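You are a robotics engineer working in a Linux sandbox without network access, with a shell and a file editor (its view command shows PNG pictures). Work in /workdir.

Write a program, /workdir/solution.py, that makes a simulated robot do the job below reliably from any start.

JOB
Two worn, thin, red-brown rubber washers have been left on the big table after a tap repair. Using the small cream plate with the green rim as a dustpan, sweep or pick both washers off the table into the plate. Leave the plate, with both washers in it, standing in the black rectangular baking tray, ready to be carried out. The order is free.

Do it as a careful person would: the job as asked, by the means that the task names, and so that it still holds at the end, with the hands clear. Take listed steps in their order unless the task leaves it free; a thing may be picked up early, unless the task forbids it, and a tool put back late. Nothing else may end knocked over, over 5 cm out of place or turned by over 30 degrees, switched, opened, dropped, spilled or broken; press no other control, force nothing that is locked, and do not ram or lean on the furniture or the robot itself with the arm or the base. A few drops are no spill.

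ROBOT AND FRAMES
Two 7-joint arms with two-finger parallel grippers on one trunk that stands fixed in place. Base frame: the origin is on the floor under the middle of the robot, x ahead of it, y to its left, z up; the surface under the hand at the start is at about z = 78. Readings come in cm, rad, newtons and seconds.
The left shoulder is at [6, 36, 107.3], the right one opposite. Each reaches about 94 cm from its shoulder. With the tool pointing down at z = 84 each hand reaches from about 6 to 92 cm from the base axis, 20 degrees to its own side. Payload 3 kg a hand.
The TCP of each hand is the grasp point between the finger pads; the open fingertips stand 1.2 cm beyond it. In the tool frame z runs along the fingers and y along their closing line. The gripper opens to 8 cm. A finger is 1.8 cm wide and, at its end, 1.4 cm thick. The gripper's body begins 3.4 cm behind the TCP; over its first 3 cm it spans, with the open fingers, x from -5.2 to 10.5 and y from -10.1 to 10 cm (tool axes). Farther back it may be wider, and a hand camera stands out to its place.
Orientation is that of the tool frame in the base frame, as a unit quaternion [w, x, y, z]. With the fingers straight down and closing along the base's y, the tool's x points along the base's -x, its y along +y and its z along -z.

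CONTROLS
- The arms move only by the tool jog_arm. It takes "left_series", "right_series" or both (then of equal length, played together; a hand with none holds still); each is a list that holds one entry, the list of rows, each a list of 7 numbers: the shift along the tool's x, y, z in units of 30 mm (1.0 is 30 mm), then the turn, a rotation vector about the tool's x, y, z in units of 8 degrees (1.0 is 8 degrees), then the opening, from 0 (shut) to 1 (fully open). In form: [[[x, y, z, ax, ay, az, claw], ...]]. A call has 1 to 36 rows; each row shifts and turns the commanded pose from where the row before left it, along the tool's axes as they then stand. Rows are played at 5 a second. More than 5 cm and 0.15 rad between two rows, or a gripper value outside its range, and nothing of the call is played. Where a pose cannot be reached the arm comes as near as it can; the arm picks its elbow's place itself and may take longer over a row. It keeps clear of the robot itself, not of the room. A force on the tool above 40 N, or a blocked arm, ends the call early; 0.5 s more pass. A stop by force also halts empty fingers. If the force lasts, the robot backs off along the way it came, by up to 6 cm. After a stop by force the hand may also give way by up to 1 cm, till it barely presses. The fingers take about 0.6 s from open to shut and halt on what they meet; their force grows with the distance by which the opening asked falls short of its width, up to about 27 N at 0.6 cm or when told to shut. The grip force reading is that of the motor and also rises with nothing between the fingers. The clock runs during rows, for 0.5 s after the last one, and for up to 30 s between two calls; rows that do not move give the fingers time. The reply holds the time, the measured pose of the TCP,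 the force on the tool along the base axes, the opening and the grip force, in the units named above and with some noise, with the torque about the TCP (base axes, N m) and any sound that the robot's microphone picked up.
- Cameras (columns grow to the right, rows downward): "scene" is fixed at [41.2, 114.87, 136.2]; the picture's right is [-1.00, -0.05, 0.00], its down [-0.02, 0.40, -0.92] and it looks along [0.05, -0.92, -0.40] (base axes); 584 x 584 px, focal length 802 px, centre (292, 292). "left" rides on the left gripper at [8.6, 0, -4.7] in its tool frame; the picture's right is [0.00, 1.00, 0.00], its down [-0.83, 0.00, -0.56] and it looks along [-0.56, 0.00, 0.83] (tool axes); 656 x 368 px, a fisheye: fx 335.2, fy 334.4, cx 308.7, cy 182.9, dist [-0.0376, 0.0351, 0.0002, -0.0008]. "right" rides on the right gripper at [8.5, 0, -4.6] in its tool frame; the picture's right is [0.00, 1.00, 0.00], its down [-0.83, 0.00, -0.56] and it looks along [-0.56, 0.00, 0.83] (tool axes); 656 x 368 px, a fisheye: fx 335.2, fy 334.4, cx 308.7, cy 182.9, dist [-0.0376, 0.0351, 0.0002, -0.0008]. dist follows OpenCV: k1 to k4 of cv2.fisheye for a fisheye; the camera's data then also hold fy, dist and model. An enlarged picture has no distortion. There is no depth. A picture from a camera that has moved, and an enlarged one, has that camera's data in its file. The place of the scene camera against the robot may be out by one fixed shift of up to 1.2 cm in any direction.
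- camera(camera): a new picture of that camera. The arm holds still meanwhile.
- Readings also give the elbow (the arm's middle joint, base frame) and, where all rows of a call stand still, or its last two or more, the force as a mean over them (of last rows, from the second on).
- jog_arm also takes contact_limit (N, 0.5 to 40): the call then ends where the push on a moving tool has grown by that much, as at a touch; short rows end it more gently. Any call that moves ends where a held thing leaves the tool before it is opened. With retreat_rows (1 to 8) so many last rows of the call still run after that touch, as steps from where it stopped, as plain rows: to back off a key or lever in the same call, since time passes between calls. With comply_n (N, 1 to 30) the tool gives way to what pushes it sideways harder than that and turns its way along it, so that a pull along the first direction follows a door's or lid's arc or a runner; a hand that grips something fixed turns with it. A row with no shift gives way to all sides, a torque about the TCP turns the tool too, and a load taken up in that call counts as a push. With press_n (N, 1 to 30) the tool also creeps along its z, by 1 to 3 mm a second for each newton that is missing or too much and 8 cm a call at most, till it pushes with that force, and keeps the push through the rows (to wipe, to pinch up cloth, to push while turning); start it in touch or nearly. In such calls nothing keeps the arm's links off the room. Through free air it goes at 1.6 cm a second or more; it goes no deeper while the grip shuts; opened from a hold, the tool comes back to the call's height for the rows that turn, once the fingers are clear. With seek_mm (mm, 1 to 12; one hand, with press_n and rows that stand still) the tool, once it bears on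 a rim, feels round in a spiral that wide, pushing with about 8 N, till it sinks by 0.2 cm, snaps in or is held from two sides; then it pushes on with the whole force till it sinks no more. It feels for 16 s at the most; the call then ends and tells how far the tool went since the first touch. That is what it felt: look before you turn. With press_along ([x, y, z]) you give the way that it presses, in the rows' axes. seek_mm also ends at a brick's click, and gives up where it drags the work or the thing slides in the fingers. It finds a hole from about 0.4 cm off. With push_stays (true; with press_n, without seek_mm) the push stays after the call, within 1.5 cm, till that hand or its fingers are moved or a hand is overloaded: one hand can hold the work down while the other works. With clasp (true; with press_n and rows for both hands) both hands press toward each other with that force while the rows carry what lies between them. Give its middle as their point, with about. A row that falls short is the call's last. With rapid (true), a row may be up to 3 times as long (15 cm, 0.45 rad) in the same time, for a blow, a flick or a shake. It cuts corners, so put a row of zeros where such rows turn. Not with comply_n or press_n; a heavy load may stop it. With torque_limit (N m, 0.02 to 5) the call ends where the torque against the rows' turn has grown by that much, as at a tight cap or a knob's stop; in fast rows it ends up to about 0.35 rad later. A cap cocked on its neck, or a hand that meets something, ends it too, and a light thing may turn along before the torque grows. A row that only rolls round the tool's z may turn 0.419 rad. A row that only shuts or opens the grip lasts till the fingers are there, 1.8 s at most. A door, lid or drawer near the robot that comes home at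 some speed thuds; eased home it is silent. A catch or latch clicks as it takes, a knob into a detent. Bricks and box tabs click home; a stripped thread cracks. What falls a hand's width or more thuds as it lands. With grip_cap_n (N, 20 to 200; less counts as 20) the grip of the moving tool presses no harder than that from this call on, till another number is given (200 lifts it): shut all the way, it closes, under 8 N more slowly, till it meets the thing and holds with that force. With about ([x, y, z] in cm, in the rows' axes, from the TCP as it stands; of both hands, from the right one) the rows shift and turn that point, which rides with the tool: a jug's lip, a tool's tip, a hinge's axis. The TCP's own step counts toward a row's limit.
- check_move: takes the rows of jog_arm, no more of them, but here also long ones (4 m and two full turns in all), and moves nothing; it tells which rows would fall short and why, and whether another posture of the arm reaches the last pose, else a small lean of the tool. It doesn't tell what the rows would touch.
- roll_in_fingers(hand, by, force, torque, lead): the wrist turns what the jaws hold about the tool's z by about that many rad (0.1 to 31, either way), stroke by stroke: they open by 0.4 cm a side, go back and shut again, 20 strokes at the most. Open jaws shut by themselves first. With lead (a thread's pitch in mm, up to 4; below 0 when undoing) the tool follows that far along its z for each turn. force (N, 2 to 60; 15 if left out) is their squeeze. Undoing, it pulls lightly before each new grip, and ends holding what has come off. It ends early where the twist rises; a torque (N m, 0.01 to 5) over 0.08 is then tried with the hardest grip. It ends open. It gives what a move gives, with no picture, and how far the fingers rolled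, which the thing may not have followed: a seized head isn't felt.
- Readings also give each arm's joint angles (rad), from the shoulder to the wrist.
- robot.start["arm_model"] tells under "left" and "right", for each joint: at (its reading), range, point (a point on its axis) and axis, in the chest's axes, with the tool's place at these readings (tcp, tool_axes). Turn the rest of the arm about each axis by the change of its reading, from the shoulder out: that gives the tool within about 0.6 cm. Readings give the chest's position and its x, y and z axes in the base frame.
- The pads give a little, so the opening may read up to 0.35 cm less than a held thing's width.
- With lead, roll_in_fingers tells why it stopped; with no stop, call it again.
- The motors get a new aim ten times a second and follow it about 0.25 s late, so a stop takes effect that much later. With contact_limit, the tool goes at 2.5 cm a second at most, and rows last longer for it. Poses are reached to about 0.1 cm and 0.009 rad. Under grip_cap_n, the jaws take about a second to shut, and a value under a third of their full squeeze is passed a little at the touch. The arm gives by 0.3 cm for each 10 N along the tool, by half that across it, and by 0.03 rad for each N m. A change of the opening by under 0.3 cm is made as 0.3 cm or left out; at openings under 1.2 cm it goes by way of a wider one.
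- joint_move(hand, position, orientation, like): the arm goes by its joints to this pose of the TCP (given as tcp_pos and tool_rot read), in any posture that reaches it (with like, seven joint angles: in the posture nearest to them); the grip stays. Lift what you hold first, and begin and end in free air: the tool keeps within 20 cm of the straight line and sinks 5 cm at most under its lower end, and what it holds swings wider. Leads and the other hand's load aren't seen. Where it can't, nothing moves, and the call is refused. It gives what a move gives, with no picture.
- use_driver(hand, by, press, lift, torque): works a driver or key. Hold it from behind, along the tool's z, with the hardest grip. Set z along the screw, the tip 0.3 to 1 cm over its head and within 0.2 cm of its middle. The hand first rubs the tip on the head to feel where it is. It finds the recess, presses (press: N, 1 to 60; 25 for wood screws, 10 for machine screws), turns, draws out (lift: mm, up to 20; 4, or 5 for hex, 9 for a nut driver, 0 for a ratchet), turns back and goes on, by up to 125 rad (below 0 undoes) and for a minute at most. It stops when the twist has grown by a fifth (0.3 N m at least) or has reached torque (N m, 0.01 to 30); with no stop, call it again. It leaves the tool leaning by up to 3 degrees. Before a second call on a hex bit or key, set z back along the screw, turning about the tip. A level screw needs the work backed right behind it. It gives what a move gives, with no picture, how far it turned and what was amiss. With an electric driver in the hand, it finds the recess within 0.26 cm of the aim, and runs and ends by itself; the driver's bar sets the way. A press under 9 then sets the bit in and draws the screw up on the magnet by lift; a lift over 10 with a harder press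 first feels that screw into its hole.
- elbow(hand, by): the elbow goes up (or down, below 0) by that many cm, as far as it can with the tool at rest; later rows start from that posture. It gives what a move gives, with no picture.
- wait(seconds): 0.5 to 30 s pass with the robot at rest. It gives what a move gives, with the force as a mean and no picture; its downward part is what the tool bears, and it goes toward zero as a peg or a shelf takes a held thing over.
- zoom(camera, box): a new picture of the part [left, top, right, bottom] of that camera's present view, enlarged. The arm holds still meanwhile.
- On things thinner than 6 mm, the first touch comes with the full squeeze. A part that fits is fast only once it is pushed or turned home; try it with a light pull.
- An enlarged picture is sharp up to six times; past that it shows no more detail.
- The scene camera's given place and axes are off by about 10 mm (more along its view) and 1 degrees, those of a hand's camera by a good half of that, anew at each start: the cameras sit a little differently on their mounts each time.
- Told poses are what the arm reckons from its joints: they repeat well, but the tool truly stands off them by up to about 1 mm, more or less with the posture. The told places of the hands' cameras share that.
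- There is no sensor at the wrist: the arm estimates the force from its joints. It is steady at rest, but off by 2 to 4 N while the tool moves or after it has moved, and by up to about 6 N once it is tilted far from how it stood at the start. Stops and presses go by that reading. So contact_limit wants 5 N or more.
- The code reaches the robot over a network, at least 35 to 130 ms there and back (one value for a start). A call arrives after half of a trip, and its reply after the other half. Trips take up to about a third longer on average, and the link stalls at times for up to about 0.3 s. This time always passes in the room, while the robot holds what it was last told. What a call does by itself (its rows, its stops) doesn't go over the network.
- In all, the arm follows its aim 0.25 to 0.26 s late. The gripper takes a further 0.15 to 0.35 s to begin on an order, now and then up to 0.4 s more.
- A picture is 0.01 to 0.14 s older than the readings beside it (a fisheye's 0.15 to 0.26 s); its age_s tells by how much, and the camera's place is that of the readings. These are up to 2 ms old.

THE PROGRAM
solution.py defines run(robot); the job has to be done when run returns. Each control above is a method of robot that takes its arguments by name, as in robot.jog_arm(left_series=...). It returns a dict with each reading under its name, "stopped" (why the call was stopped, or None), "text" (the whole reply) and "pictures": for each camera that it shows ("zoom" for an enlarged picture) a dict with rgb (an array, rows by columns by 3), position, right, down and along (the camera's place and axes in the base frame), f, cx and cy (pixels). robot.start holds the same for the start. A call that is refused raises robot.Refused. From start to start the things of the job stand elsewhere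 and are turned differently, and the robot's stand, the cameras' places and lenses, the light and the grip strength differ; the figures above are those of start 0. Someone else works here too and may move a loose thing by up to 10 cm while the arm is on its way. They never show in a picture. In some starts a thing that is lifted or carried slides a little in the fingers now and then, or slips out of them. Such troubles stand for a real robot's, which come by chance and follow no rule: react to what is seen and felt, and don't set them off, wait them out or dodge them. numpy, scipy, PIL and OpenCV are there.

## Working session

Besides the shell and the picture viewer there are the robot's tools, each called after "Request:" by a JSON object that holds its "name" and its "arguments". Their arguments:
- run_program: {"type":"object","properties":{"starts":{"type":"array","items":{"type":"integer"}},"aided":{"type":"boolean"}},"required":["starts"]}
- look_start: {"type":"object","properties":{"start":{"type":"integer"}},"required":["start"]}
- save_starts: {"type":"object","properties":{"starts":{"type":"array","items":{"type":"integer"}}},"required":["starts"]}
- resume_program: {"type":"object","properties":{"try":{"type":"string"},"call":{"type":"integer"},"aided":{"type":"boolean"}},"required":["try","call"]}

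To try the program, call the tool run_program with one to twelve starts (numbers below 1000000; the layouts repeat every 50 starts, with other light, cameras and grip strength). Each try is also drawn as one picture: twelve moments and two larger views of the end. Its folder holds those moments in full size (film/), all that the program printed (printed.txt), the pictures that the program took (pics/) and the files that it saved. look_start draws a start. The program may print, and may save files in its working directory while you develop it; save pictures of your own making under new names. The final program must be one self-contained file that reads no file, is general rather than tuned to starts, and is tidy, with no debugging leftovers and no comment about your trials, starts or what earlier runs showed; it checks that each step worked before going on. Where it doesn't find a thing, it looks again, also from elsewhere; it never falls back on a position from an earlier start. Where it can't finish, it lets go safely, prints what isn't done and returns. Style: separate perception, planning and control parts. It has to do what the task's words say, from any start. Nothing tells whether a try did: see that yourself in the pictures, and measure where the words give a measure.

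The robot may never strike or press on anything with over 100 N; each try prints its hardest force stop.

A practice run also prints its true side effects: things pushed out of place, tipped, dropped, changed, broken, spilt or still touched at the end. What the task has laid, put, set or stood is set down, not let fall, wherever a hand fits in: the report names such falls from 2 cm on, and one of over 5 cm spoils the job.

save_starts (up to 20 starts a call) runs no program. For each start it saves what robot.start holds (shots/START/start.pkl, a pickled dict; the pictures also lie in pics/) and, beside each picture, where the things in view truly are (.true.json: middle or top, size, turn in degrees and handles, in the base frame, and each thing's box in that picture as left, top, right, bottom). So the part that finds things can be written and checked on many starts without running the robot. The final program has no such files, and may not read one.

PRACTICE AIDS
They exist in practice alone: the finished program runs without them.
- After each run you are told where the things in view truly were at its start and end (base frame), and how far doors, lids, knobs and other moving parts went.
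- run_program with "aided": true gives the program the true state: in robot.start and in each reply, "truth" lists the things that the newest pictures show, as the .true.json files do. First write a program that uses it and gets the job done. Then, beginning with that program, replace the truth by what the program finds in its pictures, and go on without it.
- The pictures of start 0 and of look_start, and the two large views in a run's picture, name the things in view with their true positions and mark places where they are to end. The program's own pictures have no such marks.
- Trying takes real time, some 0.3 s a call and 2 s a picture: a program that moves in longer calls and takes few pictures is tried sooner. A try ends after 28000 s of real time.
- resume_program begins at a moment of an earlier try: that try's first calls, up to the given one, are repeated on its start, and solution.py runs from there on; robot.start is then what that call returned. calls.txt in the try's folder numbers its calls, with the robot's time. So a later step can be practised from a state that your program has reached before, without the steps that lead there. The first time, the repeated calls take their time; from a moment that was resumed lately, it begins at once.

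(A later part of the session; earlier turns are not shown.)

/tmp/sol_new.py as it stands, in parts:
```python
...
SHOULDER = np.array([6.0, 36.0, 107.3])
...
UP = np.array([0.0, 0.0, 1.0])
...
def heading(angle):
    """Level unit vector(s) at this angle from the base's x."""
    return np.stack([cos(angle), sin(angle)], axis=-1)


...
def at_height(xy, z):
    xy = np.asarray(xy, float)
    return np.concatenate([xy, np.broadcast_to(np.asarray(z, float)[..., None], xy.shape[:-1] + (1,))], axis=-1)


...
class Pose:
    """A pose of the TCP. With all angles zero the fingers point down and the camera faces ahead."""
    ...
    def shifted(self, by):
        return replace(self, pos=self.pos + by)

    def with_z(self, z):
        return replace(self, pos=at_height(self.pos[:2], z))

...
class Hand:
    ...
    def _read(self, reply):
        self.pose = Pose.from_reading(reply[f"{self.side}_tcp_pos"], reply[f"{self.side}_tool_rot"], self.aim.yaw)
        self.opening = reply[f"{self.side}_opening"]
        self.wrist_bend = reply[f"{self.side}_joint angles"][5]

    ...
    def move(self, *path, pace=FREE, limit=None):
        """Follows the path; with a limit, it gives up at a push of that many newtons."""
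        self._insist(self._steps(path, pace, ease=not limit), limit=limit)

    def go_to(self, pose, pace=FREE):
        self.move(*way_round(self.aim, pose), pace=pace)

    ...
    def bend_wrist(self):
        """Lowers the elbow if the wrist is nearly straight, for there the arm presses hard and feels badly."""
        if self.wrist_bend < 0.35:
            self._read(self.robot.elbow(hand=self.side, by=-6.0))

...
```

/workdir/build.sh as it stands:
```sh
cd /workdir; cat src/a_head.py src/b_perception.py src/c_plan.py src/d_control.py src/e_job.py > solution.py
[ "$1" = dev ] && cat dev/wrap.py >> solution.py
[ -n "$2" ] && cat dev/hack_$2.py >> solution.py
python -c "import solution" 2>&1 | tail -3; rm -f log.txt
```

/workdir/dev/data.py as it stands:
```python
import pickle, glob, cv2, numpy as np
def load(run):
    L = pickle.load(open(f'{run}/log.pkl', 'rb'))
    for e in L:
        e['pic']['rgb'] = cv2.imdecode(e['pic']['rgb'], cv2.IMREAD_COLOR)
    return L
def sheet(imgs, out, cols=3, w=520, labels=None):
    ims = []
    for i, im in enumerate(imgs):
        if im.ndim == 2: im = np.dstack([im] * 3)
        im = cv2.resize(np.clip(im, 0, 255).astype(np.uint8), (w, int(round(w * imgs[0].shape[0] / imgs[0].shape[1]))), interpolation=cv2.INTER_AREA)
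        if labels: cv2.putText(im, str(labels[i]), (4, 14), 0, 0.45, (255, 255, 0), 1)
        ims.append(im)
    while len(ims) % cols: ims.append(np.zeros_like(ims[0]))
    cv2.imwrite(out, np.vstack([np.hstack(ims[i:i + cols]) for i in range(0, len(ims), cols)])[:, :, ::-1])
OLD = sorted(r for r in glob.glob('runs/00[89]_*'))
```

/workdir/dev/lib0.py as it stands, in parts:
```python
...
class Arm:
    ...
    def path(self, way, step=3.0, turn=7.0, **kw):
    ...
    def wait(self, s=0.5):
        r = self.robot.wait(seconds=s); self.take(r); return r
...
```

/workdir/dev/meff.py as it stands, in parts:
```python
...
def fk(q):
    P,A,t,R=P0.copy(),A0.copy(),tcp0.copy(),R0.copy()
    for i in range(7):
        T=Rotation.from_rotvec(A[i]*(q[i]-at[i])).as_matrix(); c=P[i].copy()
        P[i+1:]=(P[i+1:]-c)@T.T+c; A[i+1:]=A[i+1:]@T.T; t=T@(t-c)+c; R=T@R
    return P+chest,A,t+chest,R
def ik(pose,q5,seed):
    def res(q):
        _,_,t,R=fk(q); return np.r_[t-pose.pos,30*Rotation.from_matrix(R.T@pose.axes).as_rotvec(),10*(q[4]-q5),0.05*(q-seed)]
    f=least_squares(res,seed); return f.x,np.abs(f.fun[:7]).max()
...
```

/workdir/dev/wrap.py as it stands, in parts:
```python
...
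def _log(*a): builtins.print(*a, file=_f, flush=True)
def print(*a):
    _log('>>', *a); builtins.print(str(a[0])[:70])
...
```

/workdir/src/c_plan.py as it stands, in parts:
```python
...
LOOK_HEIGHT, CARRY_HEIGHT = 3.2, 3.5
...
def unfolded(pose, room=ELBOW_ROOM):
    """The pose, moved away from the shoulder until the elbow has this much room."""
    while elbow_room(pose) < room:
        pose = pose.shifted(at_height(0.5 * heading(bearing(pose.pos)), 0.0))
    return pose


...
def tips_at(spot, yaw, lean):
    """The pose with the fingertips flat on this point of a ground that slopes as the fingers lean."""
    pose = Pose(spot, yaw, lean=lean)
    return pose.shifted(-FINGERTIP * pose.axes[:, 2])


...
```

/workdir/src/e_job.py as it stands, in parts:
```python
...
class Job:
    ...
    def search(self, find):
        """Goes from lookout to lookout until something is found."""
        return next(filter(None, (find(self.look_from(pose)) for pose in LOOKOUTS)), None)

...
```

```bash
cd /workdir && grep -n -B8 -A22 "held thing left" runs/036_start8/log.txt | cut -c1-210 | head -48; cat dev/show.py; python - <<'E'
import pickle
p=pickle.load(open('/workdir/runs/036_start8/log.pkl','rb'))
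print([(i,x['n'],x['tag'][:14]) for i,x in enumerate(p)][:32])
E
```

```text
47-69 travel/go_to/move t115 p[53.0, -20.2, 82.4] w4.22 F[0, 1, 1] q[1.4, -0.4, 0.9, -0.8]  
48-71 look/keep/picture t116 p[53.0, -20.2, 82.5] w4.22 F[0, 2, 0] q[1.4, -0.4, 0.9, -0.8]  
49-72 do_next_part/fetch_washer/move t117 p[53.1, -20.2, 82.4] w4.22 F[0, 1, 1] q[1.4, -0.4, 0.9, -0.8]  
50-74 do_next_part/fetch_washer/feel_down t120 p[53.0, -20.2, 79.9] w4.22 F[-2, 1, 1] q[1.4, -0.4, 0.9, -0.8]  
51-76 do_next_part/fetch_washer/feel_down t124 p[53.0, -20.3, 79.3] w4.18 F[-1, 2, 2] q[1.3, -0.4, 0.9, -0.8]  !! stopped in row 12 (left hand): the force on the tool changed by as much as was asked; the 
52-RISE 0.04 beyond 0.7 lean 0.0 tilt 0.0 s65
53-77 do_next_part/fetch_washer/set_opening t126 p[53.1, -20.3, 79.3] w2.22 F[-1, 2, 2] q[1.3, -0.4, 0.9, -0.8] washer(46.2,-28.7,78.6)/0 washer(53.0,-20.2,78.2)/2 
54-79 do_next_part/fetch_washer/move t128 p[53.0, -20.2, 82.7] w2.22 F[-3, 2, -1] q[1.4, -0.4, 0.9, -0.8] washer(46.2,-28.7,78.6)/0 washer(52.9,-20.1,81.6)/2 
55:80 fetch_washer/go_to/move t131 p[51.0, -24.4, 82.7] w0.0 F[0, 2, 0] q[1.3, -0.4, 0.9, -0.5] washer(46.2,-28.7,78.6)/0 washer(54.9,-14.2,79.2)/88 !! stopped in row 10 (left hand): the held thing left the too
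56:>> Setback: stopped in row 10 (left hand): the held thing left the tool; the commanded pose is now the measured one.
57-81 recover/move t133 p[51.0, -24.4, 93.0] w0.0 F[0, 3, -2] q[1.3, -0.3, 1.1, -0.5] washer(46.2,-28.7,78.6)/0 washer(57.1,-10.9,79.2)/90 
58-82 look_from/travel/set_opening t135 p[51.0, -24.4, 93.0] w7.99 F[-1, 3, -3] q[1.3, -0.3, 1.1, -0.5]  
59-84 travel/go_to/move t140 p[65.7, 14.2, 114.0] w7.99 F[-1, 3, 0] q[1.6, -0.0, 1.3, 0.0]  
60-86 look/keep/picture t142 p[65.7, 14.2, 114.0] w7.99 F[0, 3, 0] q[1.6, -0.0, 1.3, 0.0]  
61-87 travel/go_to/move t146 p[41.7, -24.7, 102.0] w7.99 F[0, 1, -1] q[1.4, -0.3, 1.2, 0.1]  
62-89 look/keep/picture t148 p[41.7, -24.7, 102.0] w7.99 F[0, 1, 0] q[1.4, -0.3, 1.2, 0.1]  
63-90 travel/go_to/move t152 p[50.0, 8.0, 120.0] w7.99 F[-2, 1, -1] q[1.6, 0.2, 1.8, 0.5]  
64-92 look/keep/picture t153 p[49.9, 8.0, 120.0] w7.99 F[-2, 2, -1] q[1.6, 0.2, 1.8, 0.5]  
65-93 travel/go_to/move t157 p[42.0, 40.1, 120.1] w7.99 F[-1, 2, -1] q[2.1, -0.1, 1.8, -0.1]  
66-95 look/keep/picture t158 p[42.0, 40.1, 120.1] w7.99 F[-1, 2, -1] q[2.1, -0.1, 1.8, -0.1]  
67-96 reach_for_washer/travel/set_opening t160 p[42.0, 40.1, 120.1] w4.22 F[-1, 2, -1] q[2.1, -0.1, 1.8, -0.1]  
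68-98 travel/go_to/move t167 p[57.7, -12.0, 92.9] w4.22 F[-3, 3, 0] q[1.5, -0.2, 1.0, -0.4]  
69-99 travel/go_to/move t168 p[57.7, -11.9, 91.2] w4.22 F[-2, 3, 1] q[1.5, -0.2, 1.0, -0.4]  
70-101 look/keep/picture t169 p[57.7, -11.9, 91.2] w4.22 F[-2, 3, 1] q[1.5, -0.2, 1.0, -0.4]  
71->> Setback: the washer is not where it was.
72-102 recover/move t170 p[57.7, -11.9, 93.0] w4.22 F[-2, 3, 1] q[1.5, -0.2, 1.0, -0.4]  
73-103 look_from/travel/set_opening t172 p[57.7, -11.9, 93.0] w7.99 F[-2, 3, 2] q[1.5, -0.2, 1.0, -0.4]  
74-105 travel/go_to/move t176 p[65.7, 14.2, 114.1] w7.99 F[-2, 2, -1] q[1.6, -0.0, 1.3, 0.0]  
75-107 look/keep/picture t177 p[65.7, 14.2, 114.1] w7.99 F[-2, 2, -1] q[1.6, -0.0, 1.3, 0.0]  
76-108 travel/go_to/move t182 p[41.7, -24.7, 101.8] w7.99 F[-1, 3, 0] q[1.4, -0.2, 1.2, 0.1]  
77-110 look/keep/picture t183 p[41.7, -24.7, 101.9] w7.99 F[-1, 3, 0] q[1.4, -0.2, 1.2, 0.1]  
78-111 travel/go_to/move t188 p[49.9, 8.0, 120.1] w7.99 F[-2, 2, 1] q[1.6, 0.2, 1.8, 0.5]  
import sys; sys.path.insert(0,'dev')
from data import *
ims=[];lab=[]
for a in sys.argv[2:]:
    r,ns=a.split(':'); L=load('runs/'+r)
    for e in L:
        if (ns[0].isdigit() and any(int(x.split('-')[0])<=e['n']<=int(x.split('-')[-1]) for x in ns.split(','))) or e['tag']==ns:
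            ims.append(e['pic']['rgb']); lab.append(f"{r} {e['n']} {e['tag']}")
sheet(ims,'dev/t.png',int(sys.argv[1]),1560//int(sys.argv[1]),lab)
[(0, 6, '<genexpr>'), (1, 9, 'calibrate'), (2, 12, 'calibrate'), (3, 15, 'calibrate'), (4, 18, 'survey'), (5, 21, 'survey'), (6, 24, 'tray_from_abov'), (7, 27, 'inspect_plate'), (8, 33, 'reach_for_wash'), (9, 36, 'reach_for_wash'), (10, 47, 'fetch_washer'), (11, 59, 'tray_from_abov'), (12, 62, 'inspect_plate'), (13, 68, 'reach_for_wash'), (14, 71, 'reach_for_wash'), (15, 86, 'tray_from_abov'), (16, 89, 'inspect_plate'), (17, 92, '<genexpr>'), (18, 95, '<genexpr>'), (19, 101, 'reach_for_wash'), (20, 107, 'tray_from_abov'), (21, 110, 'inspect_plate'), (22, 113, '<genexpr>'), (23, 116, '<genexpr>'), (24, 122, 'reach_for_wash'), (25, 128, 'tray_from_abov'), (26, 131, 'inspect_plate'), (27, 134, '<genexpr>'), (28, 137, '<genexpr>'), (29, 143, 'reach_for_wash'), (30, 149, 'tray_from_abov'), (31, 152, 'inspect_plate')]
```

```bash
cd /workdir && python dev/show.py 2 036_start8:86,92,95,101 && cat dev/data.py | head -40; python - <<'E'
import glob,re
# every washer slip-out so far: how did the washer come to rest?
for f in sorted(glob.glob('/workdir/runs/0[123]*/log.txt')):
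    L=open(f).read().split('\n')
    for i,l in enumerate(L):
        if 'held thing left' in l and 'fetch_washer' in l:
            w=[re.findall(r'washer\([^)]*\)/\d+',x) for x in L[i:i+8]]
            w=[x for x in w if x]
            print(f[14:-8], re.search(r'p\[[^\]]*\]',l).group(0), w[-1] if w else None)
E
```

```text
import pickle, glob, cv2, numpy as np
def load(run):
    L = pickle.load(open(f'{run}/log.pkl', 'rb'))
    for e in L:
        e['pic']['rgb'] = cv2.imdecode(e['pic']['rgb'], cv2.IMREAD_COLOR)
    return L
def sheet(imgs, out, cols=3, w=520, labels=None):
    ims = []
    for i, im in enumerate(imgs):
        if im.ndim == 2: im = np.dstack([im] * 3)
        im = cv2.resize(np.clip(im, 0, 255).astype(np.uint8), (w, int(round(w * imgs[0].shape[0] / imgs[0].shape[1]))), interpolation=cv2.INTER_AREA)
        if labels: cv2.putText(im, str(labels[i]), (4, 14), 0, 0.45, (255, 255, 0), 1)
        ims.append(im)
    while len(ims) % cols: ims.append(np.zeros_like(ims[0]))
    cv2.imwrite(out, np.vstack([np.hstack(ims[i:i + cols]) for i in range(0, len(ims), cols)])[:, :, ::-1])
OLD = sorted(r for r in glob.glob('runs/00[89]_*'))
014_start0 p[41.0, -22.0, 82.7] ['washer(35.0,-20.1,78.6)/0', 'washer(42.7,-21.3,79.2)/29']
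015_start0 p[50.9, -17.1, 82.7] ['washer(36.6,-23.4,78.6)/0', 'washer(54.1,-16.2,78.1)/0']
017_start21 p[37.9, 30.4, 82.8] ['washer(38.0,32.3,78.1)/0', 'washer(51.0,4.7,78.6)/0']
017_start4 p[57.0, 6.6, 82.7] ['washer(58.3,7.6,78.1)/0', 'washer(34.8,-14.6,78.6)/0']
017_start4 p[36.2, -9.1, 82.7] ['washer(38.9,-6.3,80.0)/17', 'washer(34.8,-14.6,78.6)/0']
018_start12 p[44.1, -7.2, 82.7] ['washer(57.2,7.6,78.1)/0', 'washer(46.5,-6.1,80.5)/0']
018_start13 p[37.4, -13.2, 82.7] ['washer(69.3,-4.2,78.1)/0', 'washer(37.8,-11.5,78.6)/0']
023_start25 p[45.6, 1.0, 82.8] ['washer(48.5,3.7,78.1)/180', 'washer(40.1,-6.8,78.6)/0']
024_start64 p[38.2, -11.7, 82.8] ['washer(55.0,7.5,78.1)/0', 'washer(39.0,-7.8,78.1)/180']
025_start77 p[52.4, -13.5, 82.7] ['washer(52.9,-11.2,78.1)/0', 'washer(47.2,-20.7,78.6)/0']
026_start104 p[41.3, -8.8, 82.8] ['washer(44.4,-6.2,78.1)/180', 'washer(57.1,3.2,78.1)/0']
031_start97 p[38.4, 23.4, 82.7] ['washer(32.0,41.0,78.1)/0', 'washer(39.2,26.1,78.1)/0']
033_start97 p[32.8, 25.6, 82.8] ['washer(33.9,28.0,78.1)/0', 'washer(34.0,10.5,78.6)/0']
036_start8 p[51.0, -24.4, 82.7] ['washer(46.2,-28.7,78.6)/0', 'washer(57.1,-10.9,79.2)/90']
```

View /workdir/dev/t.png

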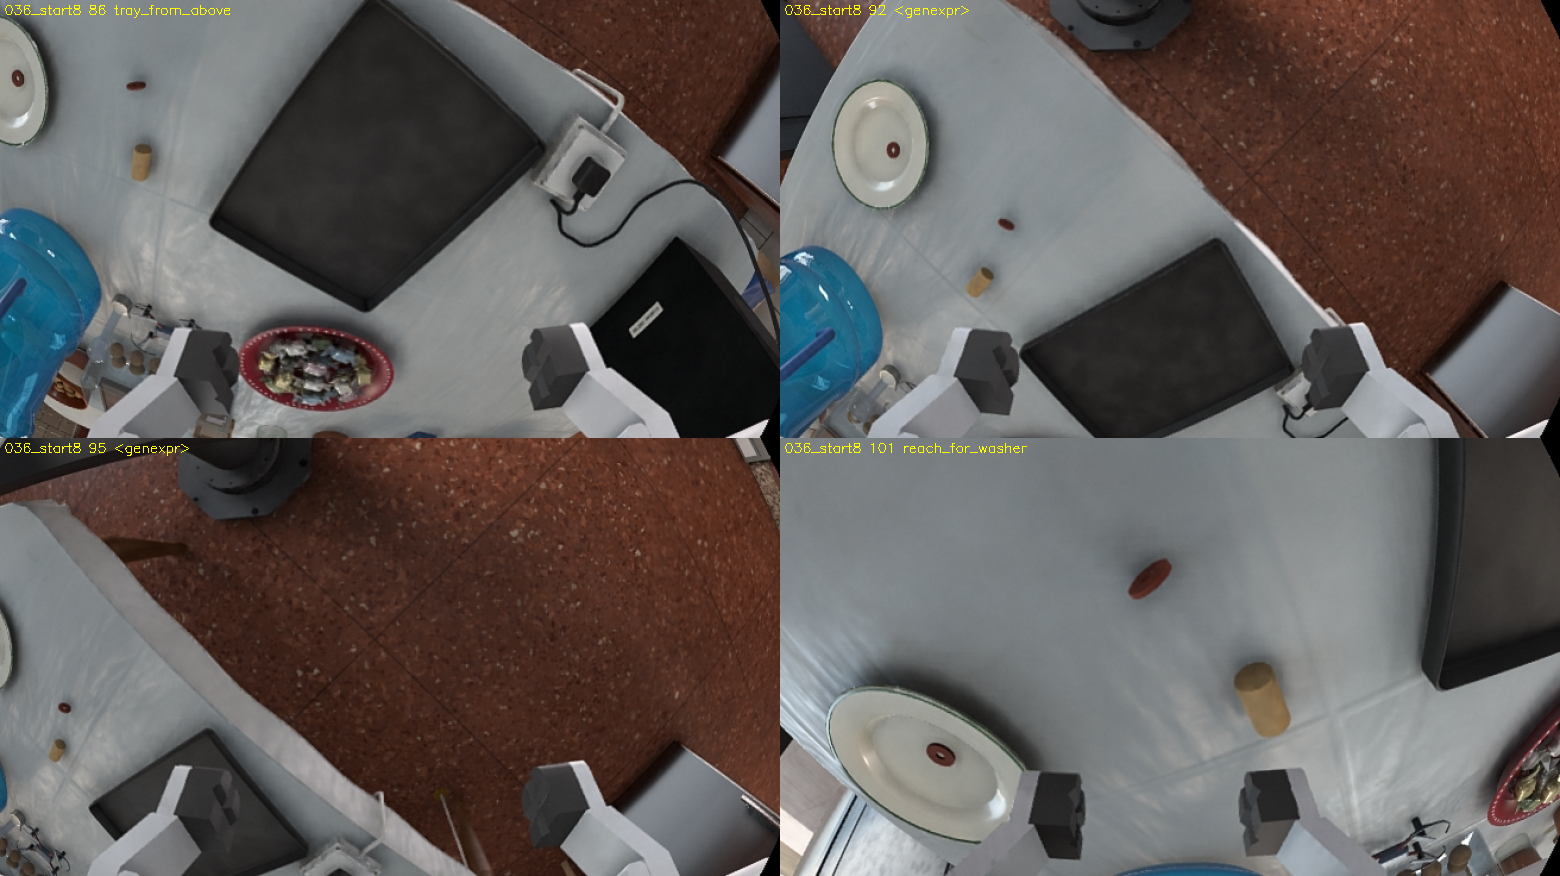

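```bash
cd /workdir && grep -h "out of reach" runs/036_start71/log.txt | sed -n 2p | cut -c100-400; cat > /tmp/el.py <<'E'
import sys; sys.path.insert(0,'/workdir/dev')
from meff import *
def row(name,g,q5,seed):
    q,e=ik(g,q5,np.array(seed)); P=fk(q)[0]
    print(f"{name:22s} q{np.round(q,2)} e{e:.2f} elbow {np.round(P[3])} wrist {np.round(P[5])}")
for b in (-40,-25,0,15,35):
    for turn in (-60,-30,10):
        g=Pose(at_height(SHOULDER[:2]+37*heading(float(b)),98.),b+turn)
        row(f'b{b} turn{turn} out',g,1.0,[1.2,.4,-.8,2.7,1.,1.,-1.])
    row(f'b{b} turn-30 in',Pose(at_height(SHOULDER[:2]+37*heading(float(b)),98.),b-30),-0.8,[-1.2,.4,.8,2.7,-1.,1.,0.])
print(np.round(P0,1).tolist(), np.round(A0,2).tolist())
E
python /tmp/el.py
```

```text
0.9]  !!  | left hand out of reach, approached as far as the arm can: row 5 (row 5: the arm would meet the robot's body; s
b-40 turn-60 out       q[ 2.63  1.05 -1.96  2.67  1.    1.27 -1.8 ] e0.00 elbow [-13.  17. 126.] wrist [ 26.  12. 119.]
b-40 turn-30 out       q[-0.51 -1.05  1.19  2.67  1.    1.27 -1.28] e0.00 elbow [-13.  17. 126.] wrist [ 26.  12. 119.]
b-40 turn10 out        q[-0.51 -1.05  1.19  2.67  1.    1.27 -0.58] e0.00 elbow [-13.  17. 126.] wrist [ 26.  12. 119.]
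b-40 turn-30 in        q[-1.39  0.8   2.07  2.7  -0.8   1.07  0.08] e0.00 elbow [ 17.  54. 132.] wrist [ 32.  21. 119.]
b-25 turn-60 out       q[ 2.37  1.05 -1.96  2.67  1.    1.27 -1.8 ] e0.00 elbow [ -7.  12. 126.] wrist [ 31.  18. 119.]
b-25 turn-30 out       q[-0.78 -1.05  1.19  2.67  1.    1.27 -1.28] e0.00 elbow [ -7.  12. 126.] wrist [ 31.  18. 119.]
b-25 turn10 out        q[-0.78 -1.05  1.19  2.67  1.    1.27 -0.58] e0.00 elbow [ -7.  12. 126.] wrist [ 31.  18. 119.]
b-25 turn-30 in        q[-1.65  0.8   2.07  2.7  -0.8   1.07  0.08] e0.00 elbow [ 12.  56. 132.] wrist [ 35.  28. 119.]
b0 turn-60 out         q[ 1.93  1.05 -1.96  2.67  1.    1.27 -1.8 ] e0.00 elbow [  4.   9. 126.] wrist [ 37.  30. 119.]
b0 turn-30 out         q[ 1.93  1.05 -1.96  2.67  1.    1.27 -1.28] e0.00 elbow [  4.   9. 126.] wrist [ 37.  30. 119.]
b0 turn10 out          q[ 1.93  1.05 -1.96  2.67  1.    1.27 -0.58] e0.00 elbow [  4.   9. 126.] wrist [ 37.  30. 119.]
b0 turn-30 in          q[-2.09  0.8   2.07  2.7  -0.8   1.07  0.08] e0.00 elbow [  2.  57. 132.] wrist [ 36.  41. 119.]
b15 turn-60 out        q[ 1.67  1.05 -1.96  2.67  1.    1.27 -1.8 ] e0.00 elbow [ 11.   9. 126.] wrist [ 37.  38. 119.]
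b15 turn-30 out        q[ 1.67  1.05 -1.96  2.67  1.    1.27 -1.28] e0.00 elbow [ 11.   9. 126.] wrist [ 37.  38. 119.]
b15 turn10 out         q[ 1.67  1.05 -1.96  2.67  1.    1.27 -0.58] e0.00 elbow [ 11.   9. 126.] wrist [ 37.  38. 119.]
b15 turn-30 in         q[-2.35  0.8   2.07  2.7  -0.8   1.07  0.08] e0.00 elbow [ -3.  55. 132.] wrist [ 33.  49. 119.]
b35 turn-60 out        q[ 1.32  1.05 -1.96  2.67  1.    1.27 -1.8 ] e0.00 elbow [ 20.  13. 126.] wrist [ 34.  49. 119.]
b35 turn-30 out        q[ 1.32  1.05 -1.96  2.67  1.    1.27 -1.28] e0.00 elbow [ 20.  13. 126.] wrist [ 34.  49. 119.]
b35 turn10 out         q[ 1.32  1.05 -1.96  2.67  1.    1.27 -0.58] e0.00 elbow [ 20.  13. 126.] wrist [ 34.  49. 119.]
b35 turn-30 in         q[ 0.44 -0.8  -1.07  2.7  -0.8   1.07  0.08] e0.00 elbow [ -9.  51. 132.] wrist [ 28.  57. 119.]
[[6.0, 36.0, 0.0], [6.0, 36.0, 0.0], [2.6, 37.4, 31.4], [9.8, 33.6, 32.4], [42.5, 16.2, 19.2], [42.5, 16.2, 19.2], [50.3, 12.1, 8.5]] [[0.0, 0.0, -1.0], [0.39, 0.92, 0.0], [0.11, -0.05, -0.99], [0.47, 0.88, 0.01], [-0.75, 0.4, 0.52], [0.47, 0.89, 0.0], [-0.0, 0.0, 1.0]]
```

```bash
cd /workdir && grep -E "^(5[5-9]|6[0-9]|70) " runs/036_start47/log.txt | cut -c1-120; echo; grep -E "^(2[0-9]|3[0-9]|40) " runs/036_start71/log.txt | cut -c1-120; echo; grep -E "^(2[0-9]|3[0-9]|40|6[0-9]|7[0-9]) " runs/036_start97/log.txt | cut -c1-120
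cat > dev/hack_swing.py <<'E'

# ---- experiment in free air: bring the elbow to the other side
def run(robot):
    job = Job(robot); hand = job.hand
    def say(tag, r=None):
        r = r or robot.wait(seconds=0.5); hand._read(r)
        _log(tag, np.round(r['left_tcp_pos'], 1), np.round(r['left_joint angles'], 2), r['left_elbow'], r['time'], (r.get('stopped') or '')[:80])
        return np.array(r['left_joint angles'])
    def jm(like):
        quat = np.roll(Rotation.from_matrix(hand.aim.axes).as_quat(), 1)
        try: r = robot.joint_move(hand='left', position=hand.aim.pos.tolist(), orientation=quat.tolist(), like=[float(v) for v in like]); say(f'jm{np.round(like, 1)}', r); _log('   ', r['text'][:200].split('\n')[0])
        except robot.Refused as e: _log('refused', str(e)[:200])
    say('start')
    g = tips_at(np.array([32.0, 41.0, 78.0]), 10.0 - 30.0, 0.0)
    top = unfolded(g.with_z(98.0), room=12.0)
    hand.go_to(top); q0 = say('top')
    for name in ('wrist', 'mirror', 'flip'):
        q = q0.copy(); q[6] += q[4] - 1.0; q[4] = 1.0
        if name == 'mirror': q[1] = -abs(q[1]) * np.sign(q0[1])
        if name == 'flip': q[:3] = (1.2, 0.6, -1.2)
        _log('==', name); jm(q)
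        try:
            for h in (12.0, LOOK_HEIGHT):
                hand.go_to(unfolded(g.shifted(h * UP), room=2.0), pace=hand.CAREFUL); say(f'h{h}')
            hand.bend_wrist(); say('bent')
            hand.move(g.shifted(0.8 * UP), pace=hand.SLOW); say('low')
        except Setback as s: say(f'setback {s}')
        with suppress(Setback):
            hand.move(hand.aim.with_z(83.0), pace=hand.CAREFUL); hand.go_to(top); say('top')
            hand.go_to(Pose(np.array([60.0, 30.0, 98.0]))); say('far'); hand.go_to(top); say('top')
        jm(q0)
E
sh build.sh dev swing
```

```text
55 look_from/travel/move t94 p[33.9, 10.3, 93.0] w2.81 F[1, 2, 1] q[2.7, -0.9, 0.9, 0.1]  
56 look_from/travel/set_opening t96 p[33.9, 10.3, 93.0] w7.96 F[1, 2, 1] q[2.7, -0.9, 0.9, 0.1]  
58 travel/go_to/move t102 p[37.0, 52.8, 114.1] w7.96 F[1, 1, 0] q[2.4, -0.7, 1.6, 0.7]  
60 look/keep/picture t103 p[37.0, 52.8, 114.1] w7.96 F[0, 1, 0] q[2.4, -0.7, 1.6, 0.7]  
61 travel/go_to/move t107 p[28.0, 16.9, 102.0] w7.96 F[3, 0, 2] q[2.9, -0.6, 1.2, 0.5]  
63 look/keep/picture t108 p[28.0, 16.9, 102.0] w7.96 F[2, 0, 2] q[2.9, -0.6, 1.2, 0.5]  
64 reach_for_washer/travel/set_opening t110 p[28.0, 16.9, 102.0] w4.14 F[3, 0, 2] q[2.9, -0.6, 1.2, 0.5]  
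66 travel/go_to/move t114 p[32.9, 41.2, 93.0] w4.14 F[1, 0, 1] q[3.0, -1.0, 1.1, 0.3]  
67 travel/go_to/move t116 p[32.9, 41.0, 91.2] w4.14 F[0, 1, 1] q[3.0, -1.0, 0.9, 0.3]  
69 look/keep/picture t117 p[32.9, 41.1, 91.2] w4.14 F[0, 1, 1] q[3.0, -1.0, 0.9, 0.3]  
70 travel/go_to/move t118 p[33.4, 41.2, 89.0] w4.14 F[1, 0, 2] q[3.0, -1.0, 0.8, 0.3]  !!  | left hand out of reach, app

21 look/keep/picture t38 p[42.0, 39.9, 120.0] w7.99 F[0, -1, 2] q[2.1, -0.0, 1.8, -0.1]  
22 travel/go_to/move t41 p[31.3, 51.8, 114.0] w7.99 F[2, 0, 4] q[2.6, -0.1, 1.4, 0.1]  
24 look/keep/picture t42 p[31.3, 51.8, 114.0] w7.99 F[2, 1, 3] q[2.6, -0.1, 1.4, 0.1]  
25 travel/go_to/move t48 p[43.5, 9.9, 101.9] w7.99 F[-1, 1, 2] q[2.4, 0.1, 0.9, -0.1]  
27 look/keep/picture t49 p[43.5, 9.9, 101.9] w7.99 F[-1, 1, 2] q[2.4, 0.1, 0.9, -0.1]  
28 reach_for_washer/travel/set_opening t51 p[43.5, 9.9, 101.9] w4.2 F[-1, 1, 2] q[2.4, 0.1, 0.9, -0.1]  
30 travel/go_to/move t55 p[34.4, 39.6, 93.0] w4.2 F[0, -1, 3] q[3.0, -0.5, 0.8, -0.9]  
31 travel/go_to/move t56 p[34.3, 39.5, 91.3] w4.2 F[-1, 1, 1] q[3.0, -0.6, 0.7, -0.8]  
33 look/keep/picture t57 p[34.3, 39.6, 91.3] w4.2 F[0, 1, 1] q[3.0, -0.6, 0.7, -0.8]  
34 travel/go_to/move t60 p[34.4, 39.4, 82.4] w4.2 F[0, 1, 4] q[3.0, -0.7, 0.2, -0.8]  
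35 reach_for_washer/travel/bend_wrist t61 p[34.4, 39.4, 82.4] w4.2 F[0, 1, 4] q[3.0, -0.6, 0.2, -0.8]  !!  | left hand o
37 look/keep/picture t62 p[34.4, 39.4, 82.4] w4.2 F[0, 1, 4] q[3.0, -0.6, 0.2, -0.8]  
38 do_next_part/fetch_washer/move t63 p[34.4, 39.3, 82.4] w4.2 F[1, 2, 3] q[3.0, -0.7, 0.2, -0.8]  
40 do_next_part/fetch_washer/feel_down t65 p[34.4, 39.3, 81.2] w4.2 F[-1, 2, 3] q[3.0, -0.5, 0.1, -0.9]  !!  | left hand

20 travel/go_to/move t41 p[36.9, 53.3, 114.0] w8.0 F[0, 1, 1] q[2.5, -0.1, 1.3, 0.1]  
22 look/keep/picture t42 p[36.9, 53.3, 114.0] w8.0 F[0, 0, 1] q[2.5, -0.1, 1.3, 0.1]  
23 travel/go_to/move t47 p[28.3, 17.1, 102.0] w8.0 F[0, 2, -1] q[2.9, 0.3, 1.1, -0.2]  
25 look/keep/picture t48 p[28.3, 17.1, 102.0] w8.0 F[0, 2, -1] q[2.9, 0.3, 1.1, -0.2]  
26 reach_for_washer/travel/set_opening t51 p[28.3, 17.1, 102.0] w4.2 F[0, 2, -1] q[2.9, 0.3, 1.1, -0.2]  
28 travel/go_to/move t55 p[43.4, 39.0, 93.1] w4.2 F[0, 0, -1] q[2.8, -0.1, 0.6, -1.5]  
29 travel/go_to/move t56 p[43.4, 39.0, 91.3] w4.2 F[0, 0, 0] q[2.8, -0.1, 0.6, -1.5]  
31 look/keep/picture t57 p[43.4, 39.0, 91.3] w4.2 F[0, 0, 0] q[2.8, -0.1, 0.6, -1.5]  
32 travel/go_to/move t60 p[43.5, 38.7, 82.4] w4.2 F[-1, 0, 0] q[2.8, 0.1, 0.3, -1.4]  
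33 reach_for_washer/travel/bend_wrist t62 p[43.6, 38.7, 82.5] w4.2 F[0, 0, 0] q[2.7, 1.2, 0.6, -2.2]  
35 look/keep/picture t64 p[43.6, 38.7, 82.5] w4.2 F[0, 0, 1] q[2.7, 1.2, 0.6, -2.2]  
36 do_next_part/fetch_washer/move t65 p[43.6, 38.7, 82.4] w4.2 F[0, 0, 1] q[2.7, 1.2, 0.6, -2.2]  
38 do_next_part/fetch_washer/feel_down t68 p[43.6, 38.7, 79.9] w4.2 F[0, 1, -1] q[2.7, 1.3, 0.6, -2.3]  
40 do_next_part/fetch_washer/feel_down t72 p[43.6, 38.7, 79.2] w4.2 F[0, 0, 1] q[2.6, 1.3, 0.6, -2.3]  !! stopped in row
61 look/keep/picture t109 p[28.3, 17.1, 102.0] w7.97 F[0, 0, -1] q[2.8, 1.0, 1.6, -0.8]  
62 reach_for_washer/travel/set_opening t111 p[28.3, 17.1, 102.0] w4.17 F[0, 1, -1] q[2.8, 1.0, 1.6, -0.8]  
64 travel/go_to/move t116 p[32.9, 41.2, 93.0] w4.17 F[-1, -1, 0] q[3.0, 1.1, 1.2, -1.1]  
65 travel/go_to/move t117 p[32.9, 41.1, 91.3] w4.17 F[-1, 1, 1] q[3.0, 1.1, 1.2, -1.1]  
67 look/keep/picture t118 p[32.9, 41.1, 91.3] w4.17 F[-1, 1, 1] q[3.0, 1.1, 1.2, -1.1]  
68 travel/go_to/move t120 p[33.1, 41.3, 82.4] w4.17 F[0, 1, 1] q[3.0, 1.5, 0.9, -1.3]  
70 look/keep/picture t122 p[33.1, 41.4, 82.4] w4.17 F[-1, 1, 0] q[3.0, 1.5, 0.9, -1.3]  
71 do_next_part/fetch_washer/move t123 p[32.2, 41.0, 82.5] w4.17 F[0, 0, 0] q[3.0, 1.5, 0.9, -1.3]  
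73 do_next_part/fetch_washer/feel_down t126 p[32.2, 41.0, 79.9] w4.17 F[0, 0, 0] q[3.0, 1.6, 0.8, -1.3]  
75 do_next_part/fetch_washer/feel_down t130 p[32.2, 41.0, 79.2] w4.17 F[-1, 1, 0] q[2.9, 1.6, 0.8, -1.3]  !! stopped in 
76 do_next_part/fetch_washer/set_opening t132 p[32.2, 41.0, 79.2] w2.23 F[0, 0, 0] q[2.9, 1.6, 0.8, -1.3] washer(32.0,41
78 do_next_part/fetch_washer/move t134 p[32.1, 41.0, 82.7] w2.23 F[1, 1, -1] q[3.0, 1.5, 0.9, -1.2] washer(31.9,41.0,81.
79 fetch_washer/go_to/move t141 p[31.3, 13.1, 82.7] w2.2 F[0, 2, 0] q[2.8, 1.4, 0.9, -0.7] washer(31.2,13.1,81.6)/0 wash
```

Request:
{"name": "resume_program", "arguments": {"try": "036_start47", "call": 64, "aided": true}}

```text
start 47: the program ran to its end; ended at 222 s after 52 calls; force stops 0; side effects: none; picture: runs/037_start47/film.png
truly, at the start (base frame, cm): tap washer middle [32.0, 41.0, 78.1], turned 90.0 degrees; small plate middle [33.6, 12.3, 79.2], turned -62.0 degrees; tap washer middle [43.5, 38.7, 78.1], turned -28.0 degrees; baking tray middle [49.3, 59.5, 79.2], turned -91.0 degrees; disc player plug middle [30.5, 85.0, 81.2], turned 90.0 degrees; cork middle [52.9, 35.0, 79.2], turned 90.0 degrees; empty carboy middle [79.5, 18.0, 103.0], turned 148.0 degrees; disc player cord middle [30.4, 97.4, 89.5]
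truly, at the end (base frame, cm): tap washer middle [32.0, 41.0, 78.1], turned 90.0 degrees; small plate middle [33.6, 12.3, 79.2], turned -62.0 degrees; tap washer middle [33.8, 10.6, 78.6], turned -24.0 degrees; baking tray middle [49.3, 59.5, 79.2], turned -91.0 degrees; cork middle [52.9, 35.0, 79.2], turned 90.0 degrees; wrapped sweet middle [75.6, 64.0, 80.8], turned -52.0 degrees
```

```bash
cd /workdir && ls -d runs/037*; cat runs/037*/log.txt | cut -c1-220
```

```text
runs/037_start47
start [ 28.   16.9 102. ] [-1.76  0.97  2.47  2.87 -0.58  1.2   0.49] [6.8, 59.1, 130.41] 111.3 
top [40.9 42.7 98. ] [-2.21  1.01  2.01  2.72 -0.95  1.22  0.18] [-2.8, 60.4, 127.11] 115.6 
== wrist
jm[-2.2  1.   2.   2.7  1.   1.2 -1.8] [40.9 42.7 98. ] [-0.68 -0.52  0.52  2.79  0.34  0.85 -0.79] [1.1, 26.7, 138.19] 119.2 
    time: 119.2
h12.0 [33.  41.2 91.2] [-0.92 -0.84  0.99  3.03  0.91  0.9  -1.15] [-0.89, 15.5, 131.8] 122.9 
h3.2 [33.  41.2 82.4] [-1.26 -0.31  1.41  3.02  1.04  0.35 -1.23] [11.2, 25.71, 137.81] 126.3 
bent [33.  41.2 82.4] [-1.35 -0.64  1.59  2.97  1.36  0.65 -1.41] [9.8, 15.7, 132.6] 128.7 
low [32. 41. 80.] [-1.49 -0.61  1.78  2.96  1.51  0.59 -1.51] [12.51, 15.92, 132.19] 132.3 
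top [40.8 42.7 98. ] [-1.24 -0.89  1.07  2.73  0.85  1.13 -1.19] [5.61, 12.7, 130.19] 136.7 
far [60.  30.  97.9] [-1.66 -0.85  1.6   2.12  0.93  1.2  -0.52] [16.4, 13.0, 128.09] 140.3 
top [40.8 42.7 97.9] [-1.23 -0.87  1.06  2.73  0.84  1.12 -1.18] [5.5, 13.2, 130.71] 144.0 
jm[-2.2  1.   2.   2.7 -0.9  1.2  0.2] [40.8 42.7 98. ] [-2.2   1.01  2.01  2.72 -0.95  1.23  0.18] [-2.7, 60.59, 127.02] 148.5 
    time: 148.5
== mirror
jm[-2.2 -1.   2.   2.7  1.   1.2 -1.8] [40.8 42.7 98. ] [-1.44 -1.25  1.2   2.7   1.1   1.44 -1.37] [9.81, 6.19, 120.1] 152.9 
    time: 152.9
h12.0 [33.  41.2 91.2] [-1.18 -1.32  1.3   2.98  1.26  1.36 -1.37] [1.91, 5.18, 117.4] 156.6 
h3.2 [33.  41.2 82.4] [-1.3  -1.21  1.69  2.96  1.62  1.2  -1.46] [5.98, 5.0, 117.58] 160.0 
bent [33.  41.2 82.4] [-1.3  -1.21  1.69  2.96  1.62  1.2  -1.46] [5.98, 5.0, 117.58] 161.1 
low [32.  41.1 80. ] [-1.33 -1.19  1.8   2.97  1.72  1.15 -1.49] [6.49, 5.0, 117.42] 164.7 
top [40.8 42.7 97.9] [-1.44 -1.25  1.2   2.69  1.1   1.44 -1.37] [9.89, 6.2, 120.0] 169.1 
far [60. 30. 98.] [-1.69 -1.25  1.45  2.09  1.23  1.51 -0.65] [17.6, 7.5, 118.29] 172.8 
top [40.8 42.7 98. ] [-1.44 -1.25  1.2   2.7   1.1   1.44 -1.37] [9.7, 6.08, 120.03] 176.4 
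jm[-2.2  1.   2.   2.7 -0.9  1.2  0.2] [40.8 42.7 98. ] [-2.2   1.01  2.01  2.72 -0.95  1.23  0.18] [-2.68, 60.6, 126.88] 181.1 
    time: 181.1
== flip
jm[ 1.2  0.6 -1.2  2.7  1.   1.2 -1.8] [40.8 42.7 98. ] [ 1.76  1.14 -1.97  2.7   1.03  1.34 -1.33] [8.49, 7.7, 123.51] 190.1 
    time: 190.1
h12.0 [33.  41.2 91.3] [ 2.    1.21 -1.88  2.99  1.2   1.26 -1.35] [1.28, 6.6, 120.69] 193.8 
h3.2 [33.  41.2 82.4] [ 1.82  1.07 -1.48  2.96  1.56  1.06 -1.47] [6.9, 6.69, 121.8] 197.2 
bent [33.  41.2 82.4] [ 1.82  1.07 -1.48  2.96  1.56  1.06 -1.47] [6.9, 6.69, 121.8] 198.3 
low [32.  41.  80.1] [ 1.78  1.05 -1.36  2.96  1.67  1.02 -1.51] [7.91, 6.7, 121.49] 201.9 
top [40.8 42.7 97.9] [ 1.75  1.14 -1.97  2.7   1.04  1.34 -1.32] [8.49, 7.69, 123.4] 206.3 
far [59.9 30.  97.9] [ 1.47  1.14 -1.65  2.1   1.16  1.42 -0.62] [17.11, 8.6, 121.2] 209.9 
top [40.8 42.7 98. ] [ 1.75  1.14 -1.96  2.7   1.04  1.34 -1.32] [8.58, 7.61, 123.33] 213.6 
jm[-2.2  1.   2.   2.7 -0.9  1.2  0.2] [40.8 42.7 98. ] [-2.2   1.02  2.    2.71 -0.96  1.24  0.19] [-2.69, 60.79, 126.71] 222.2 
    time: 222.2
```

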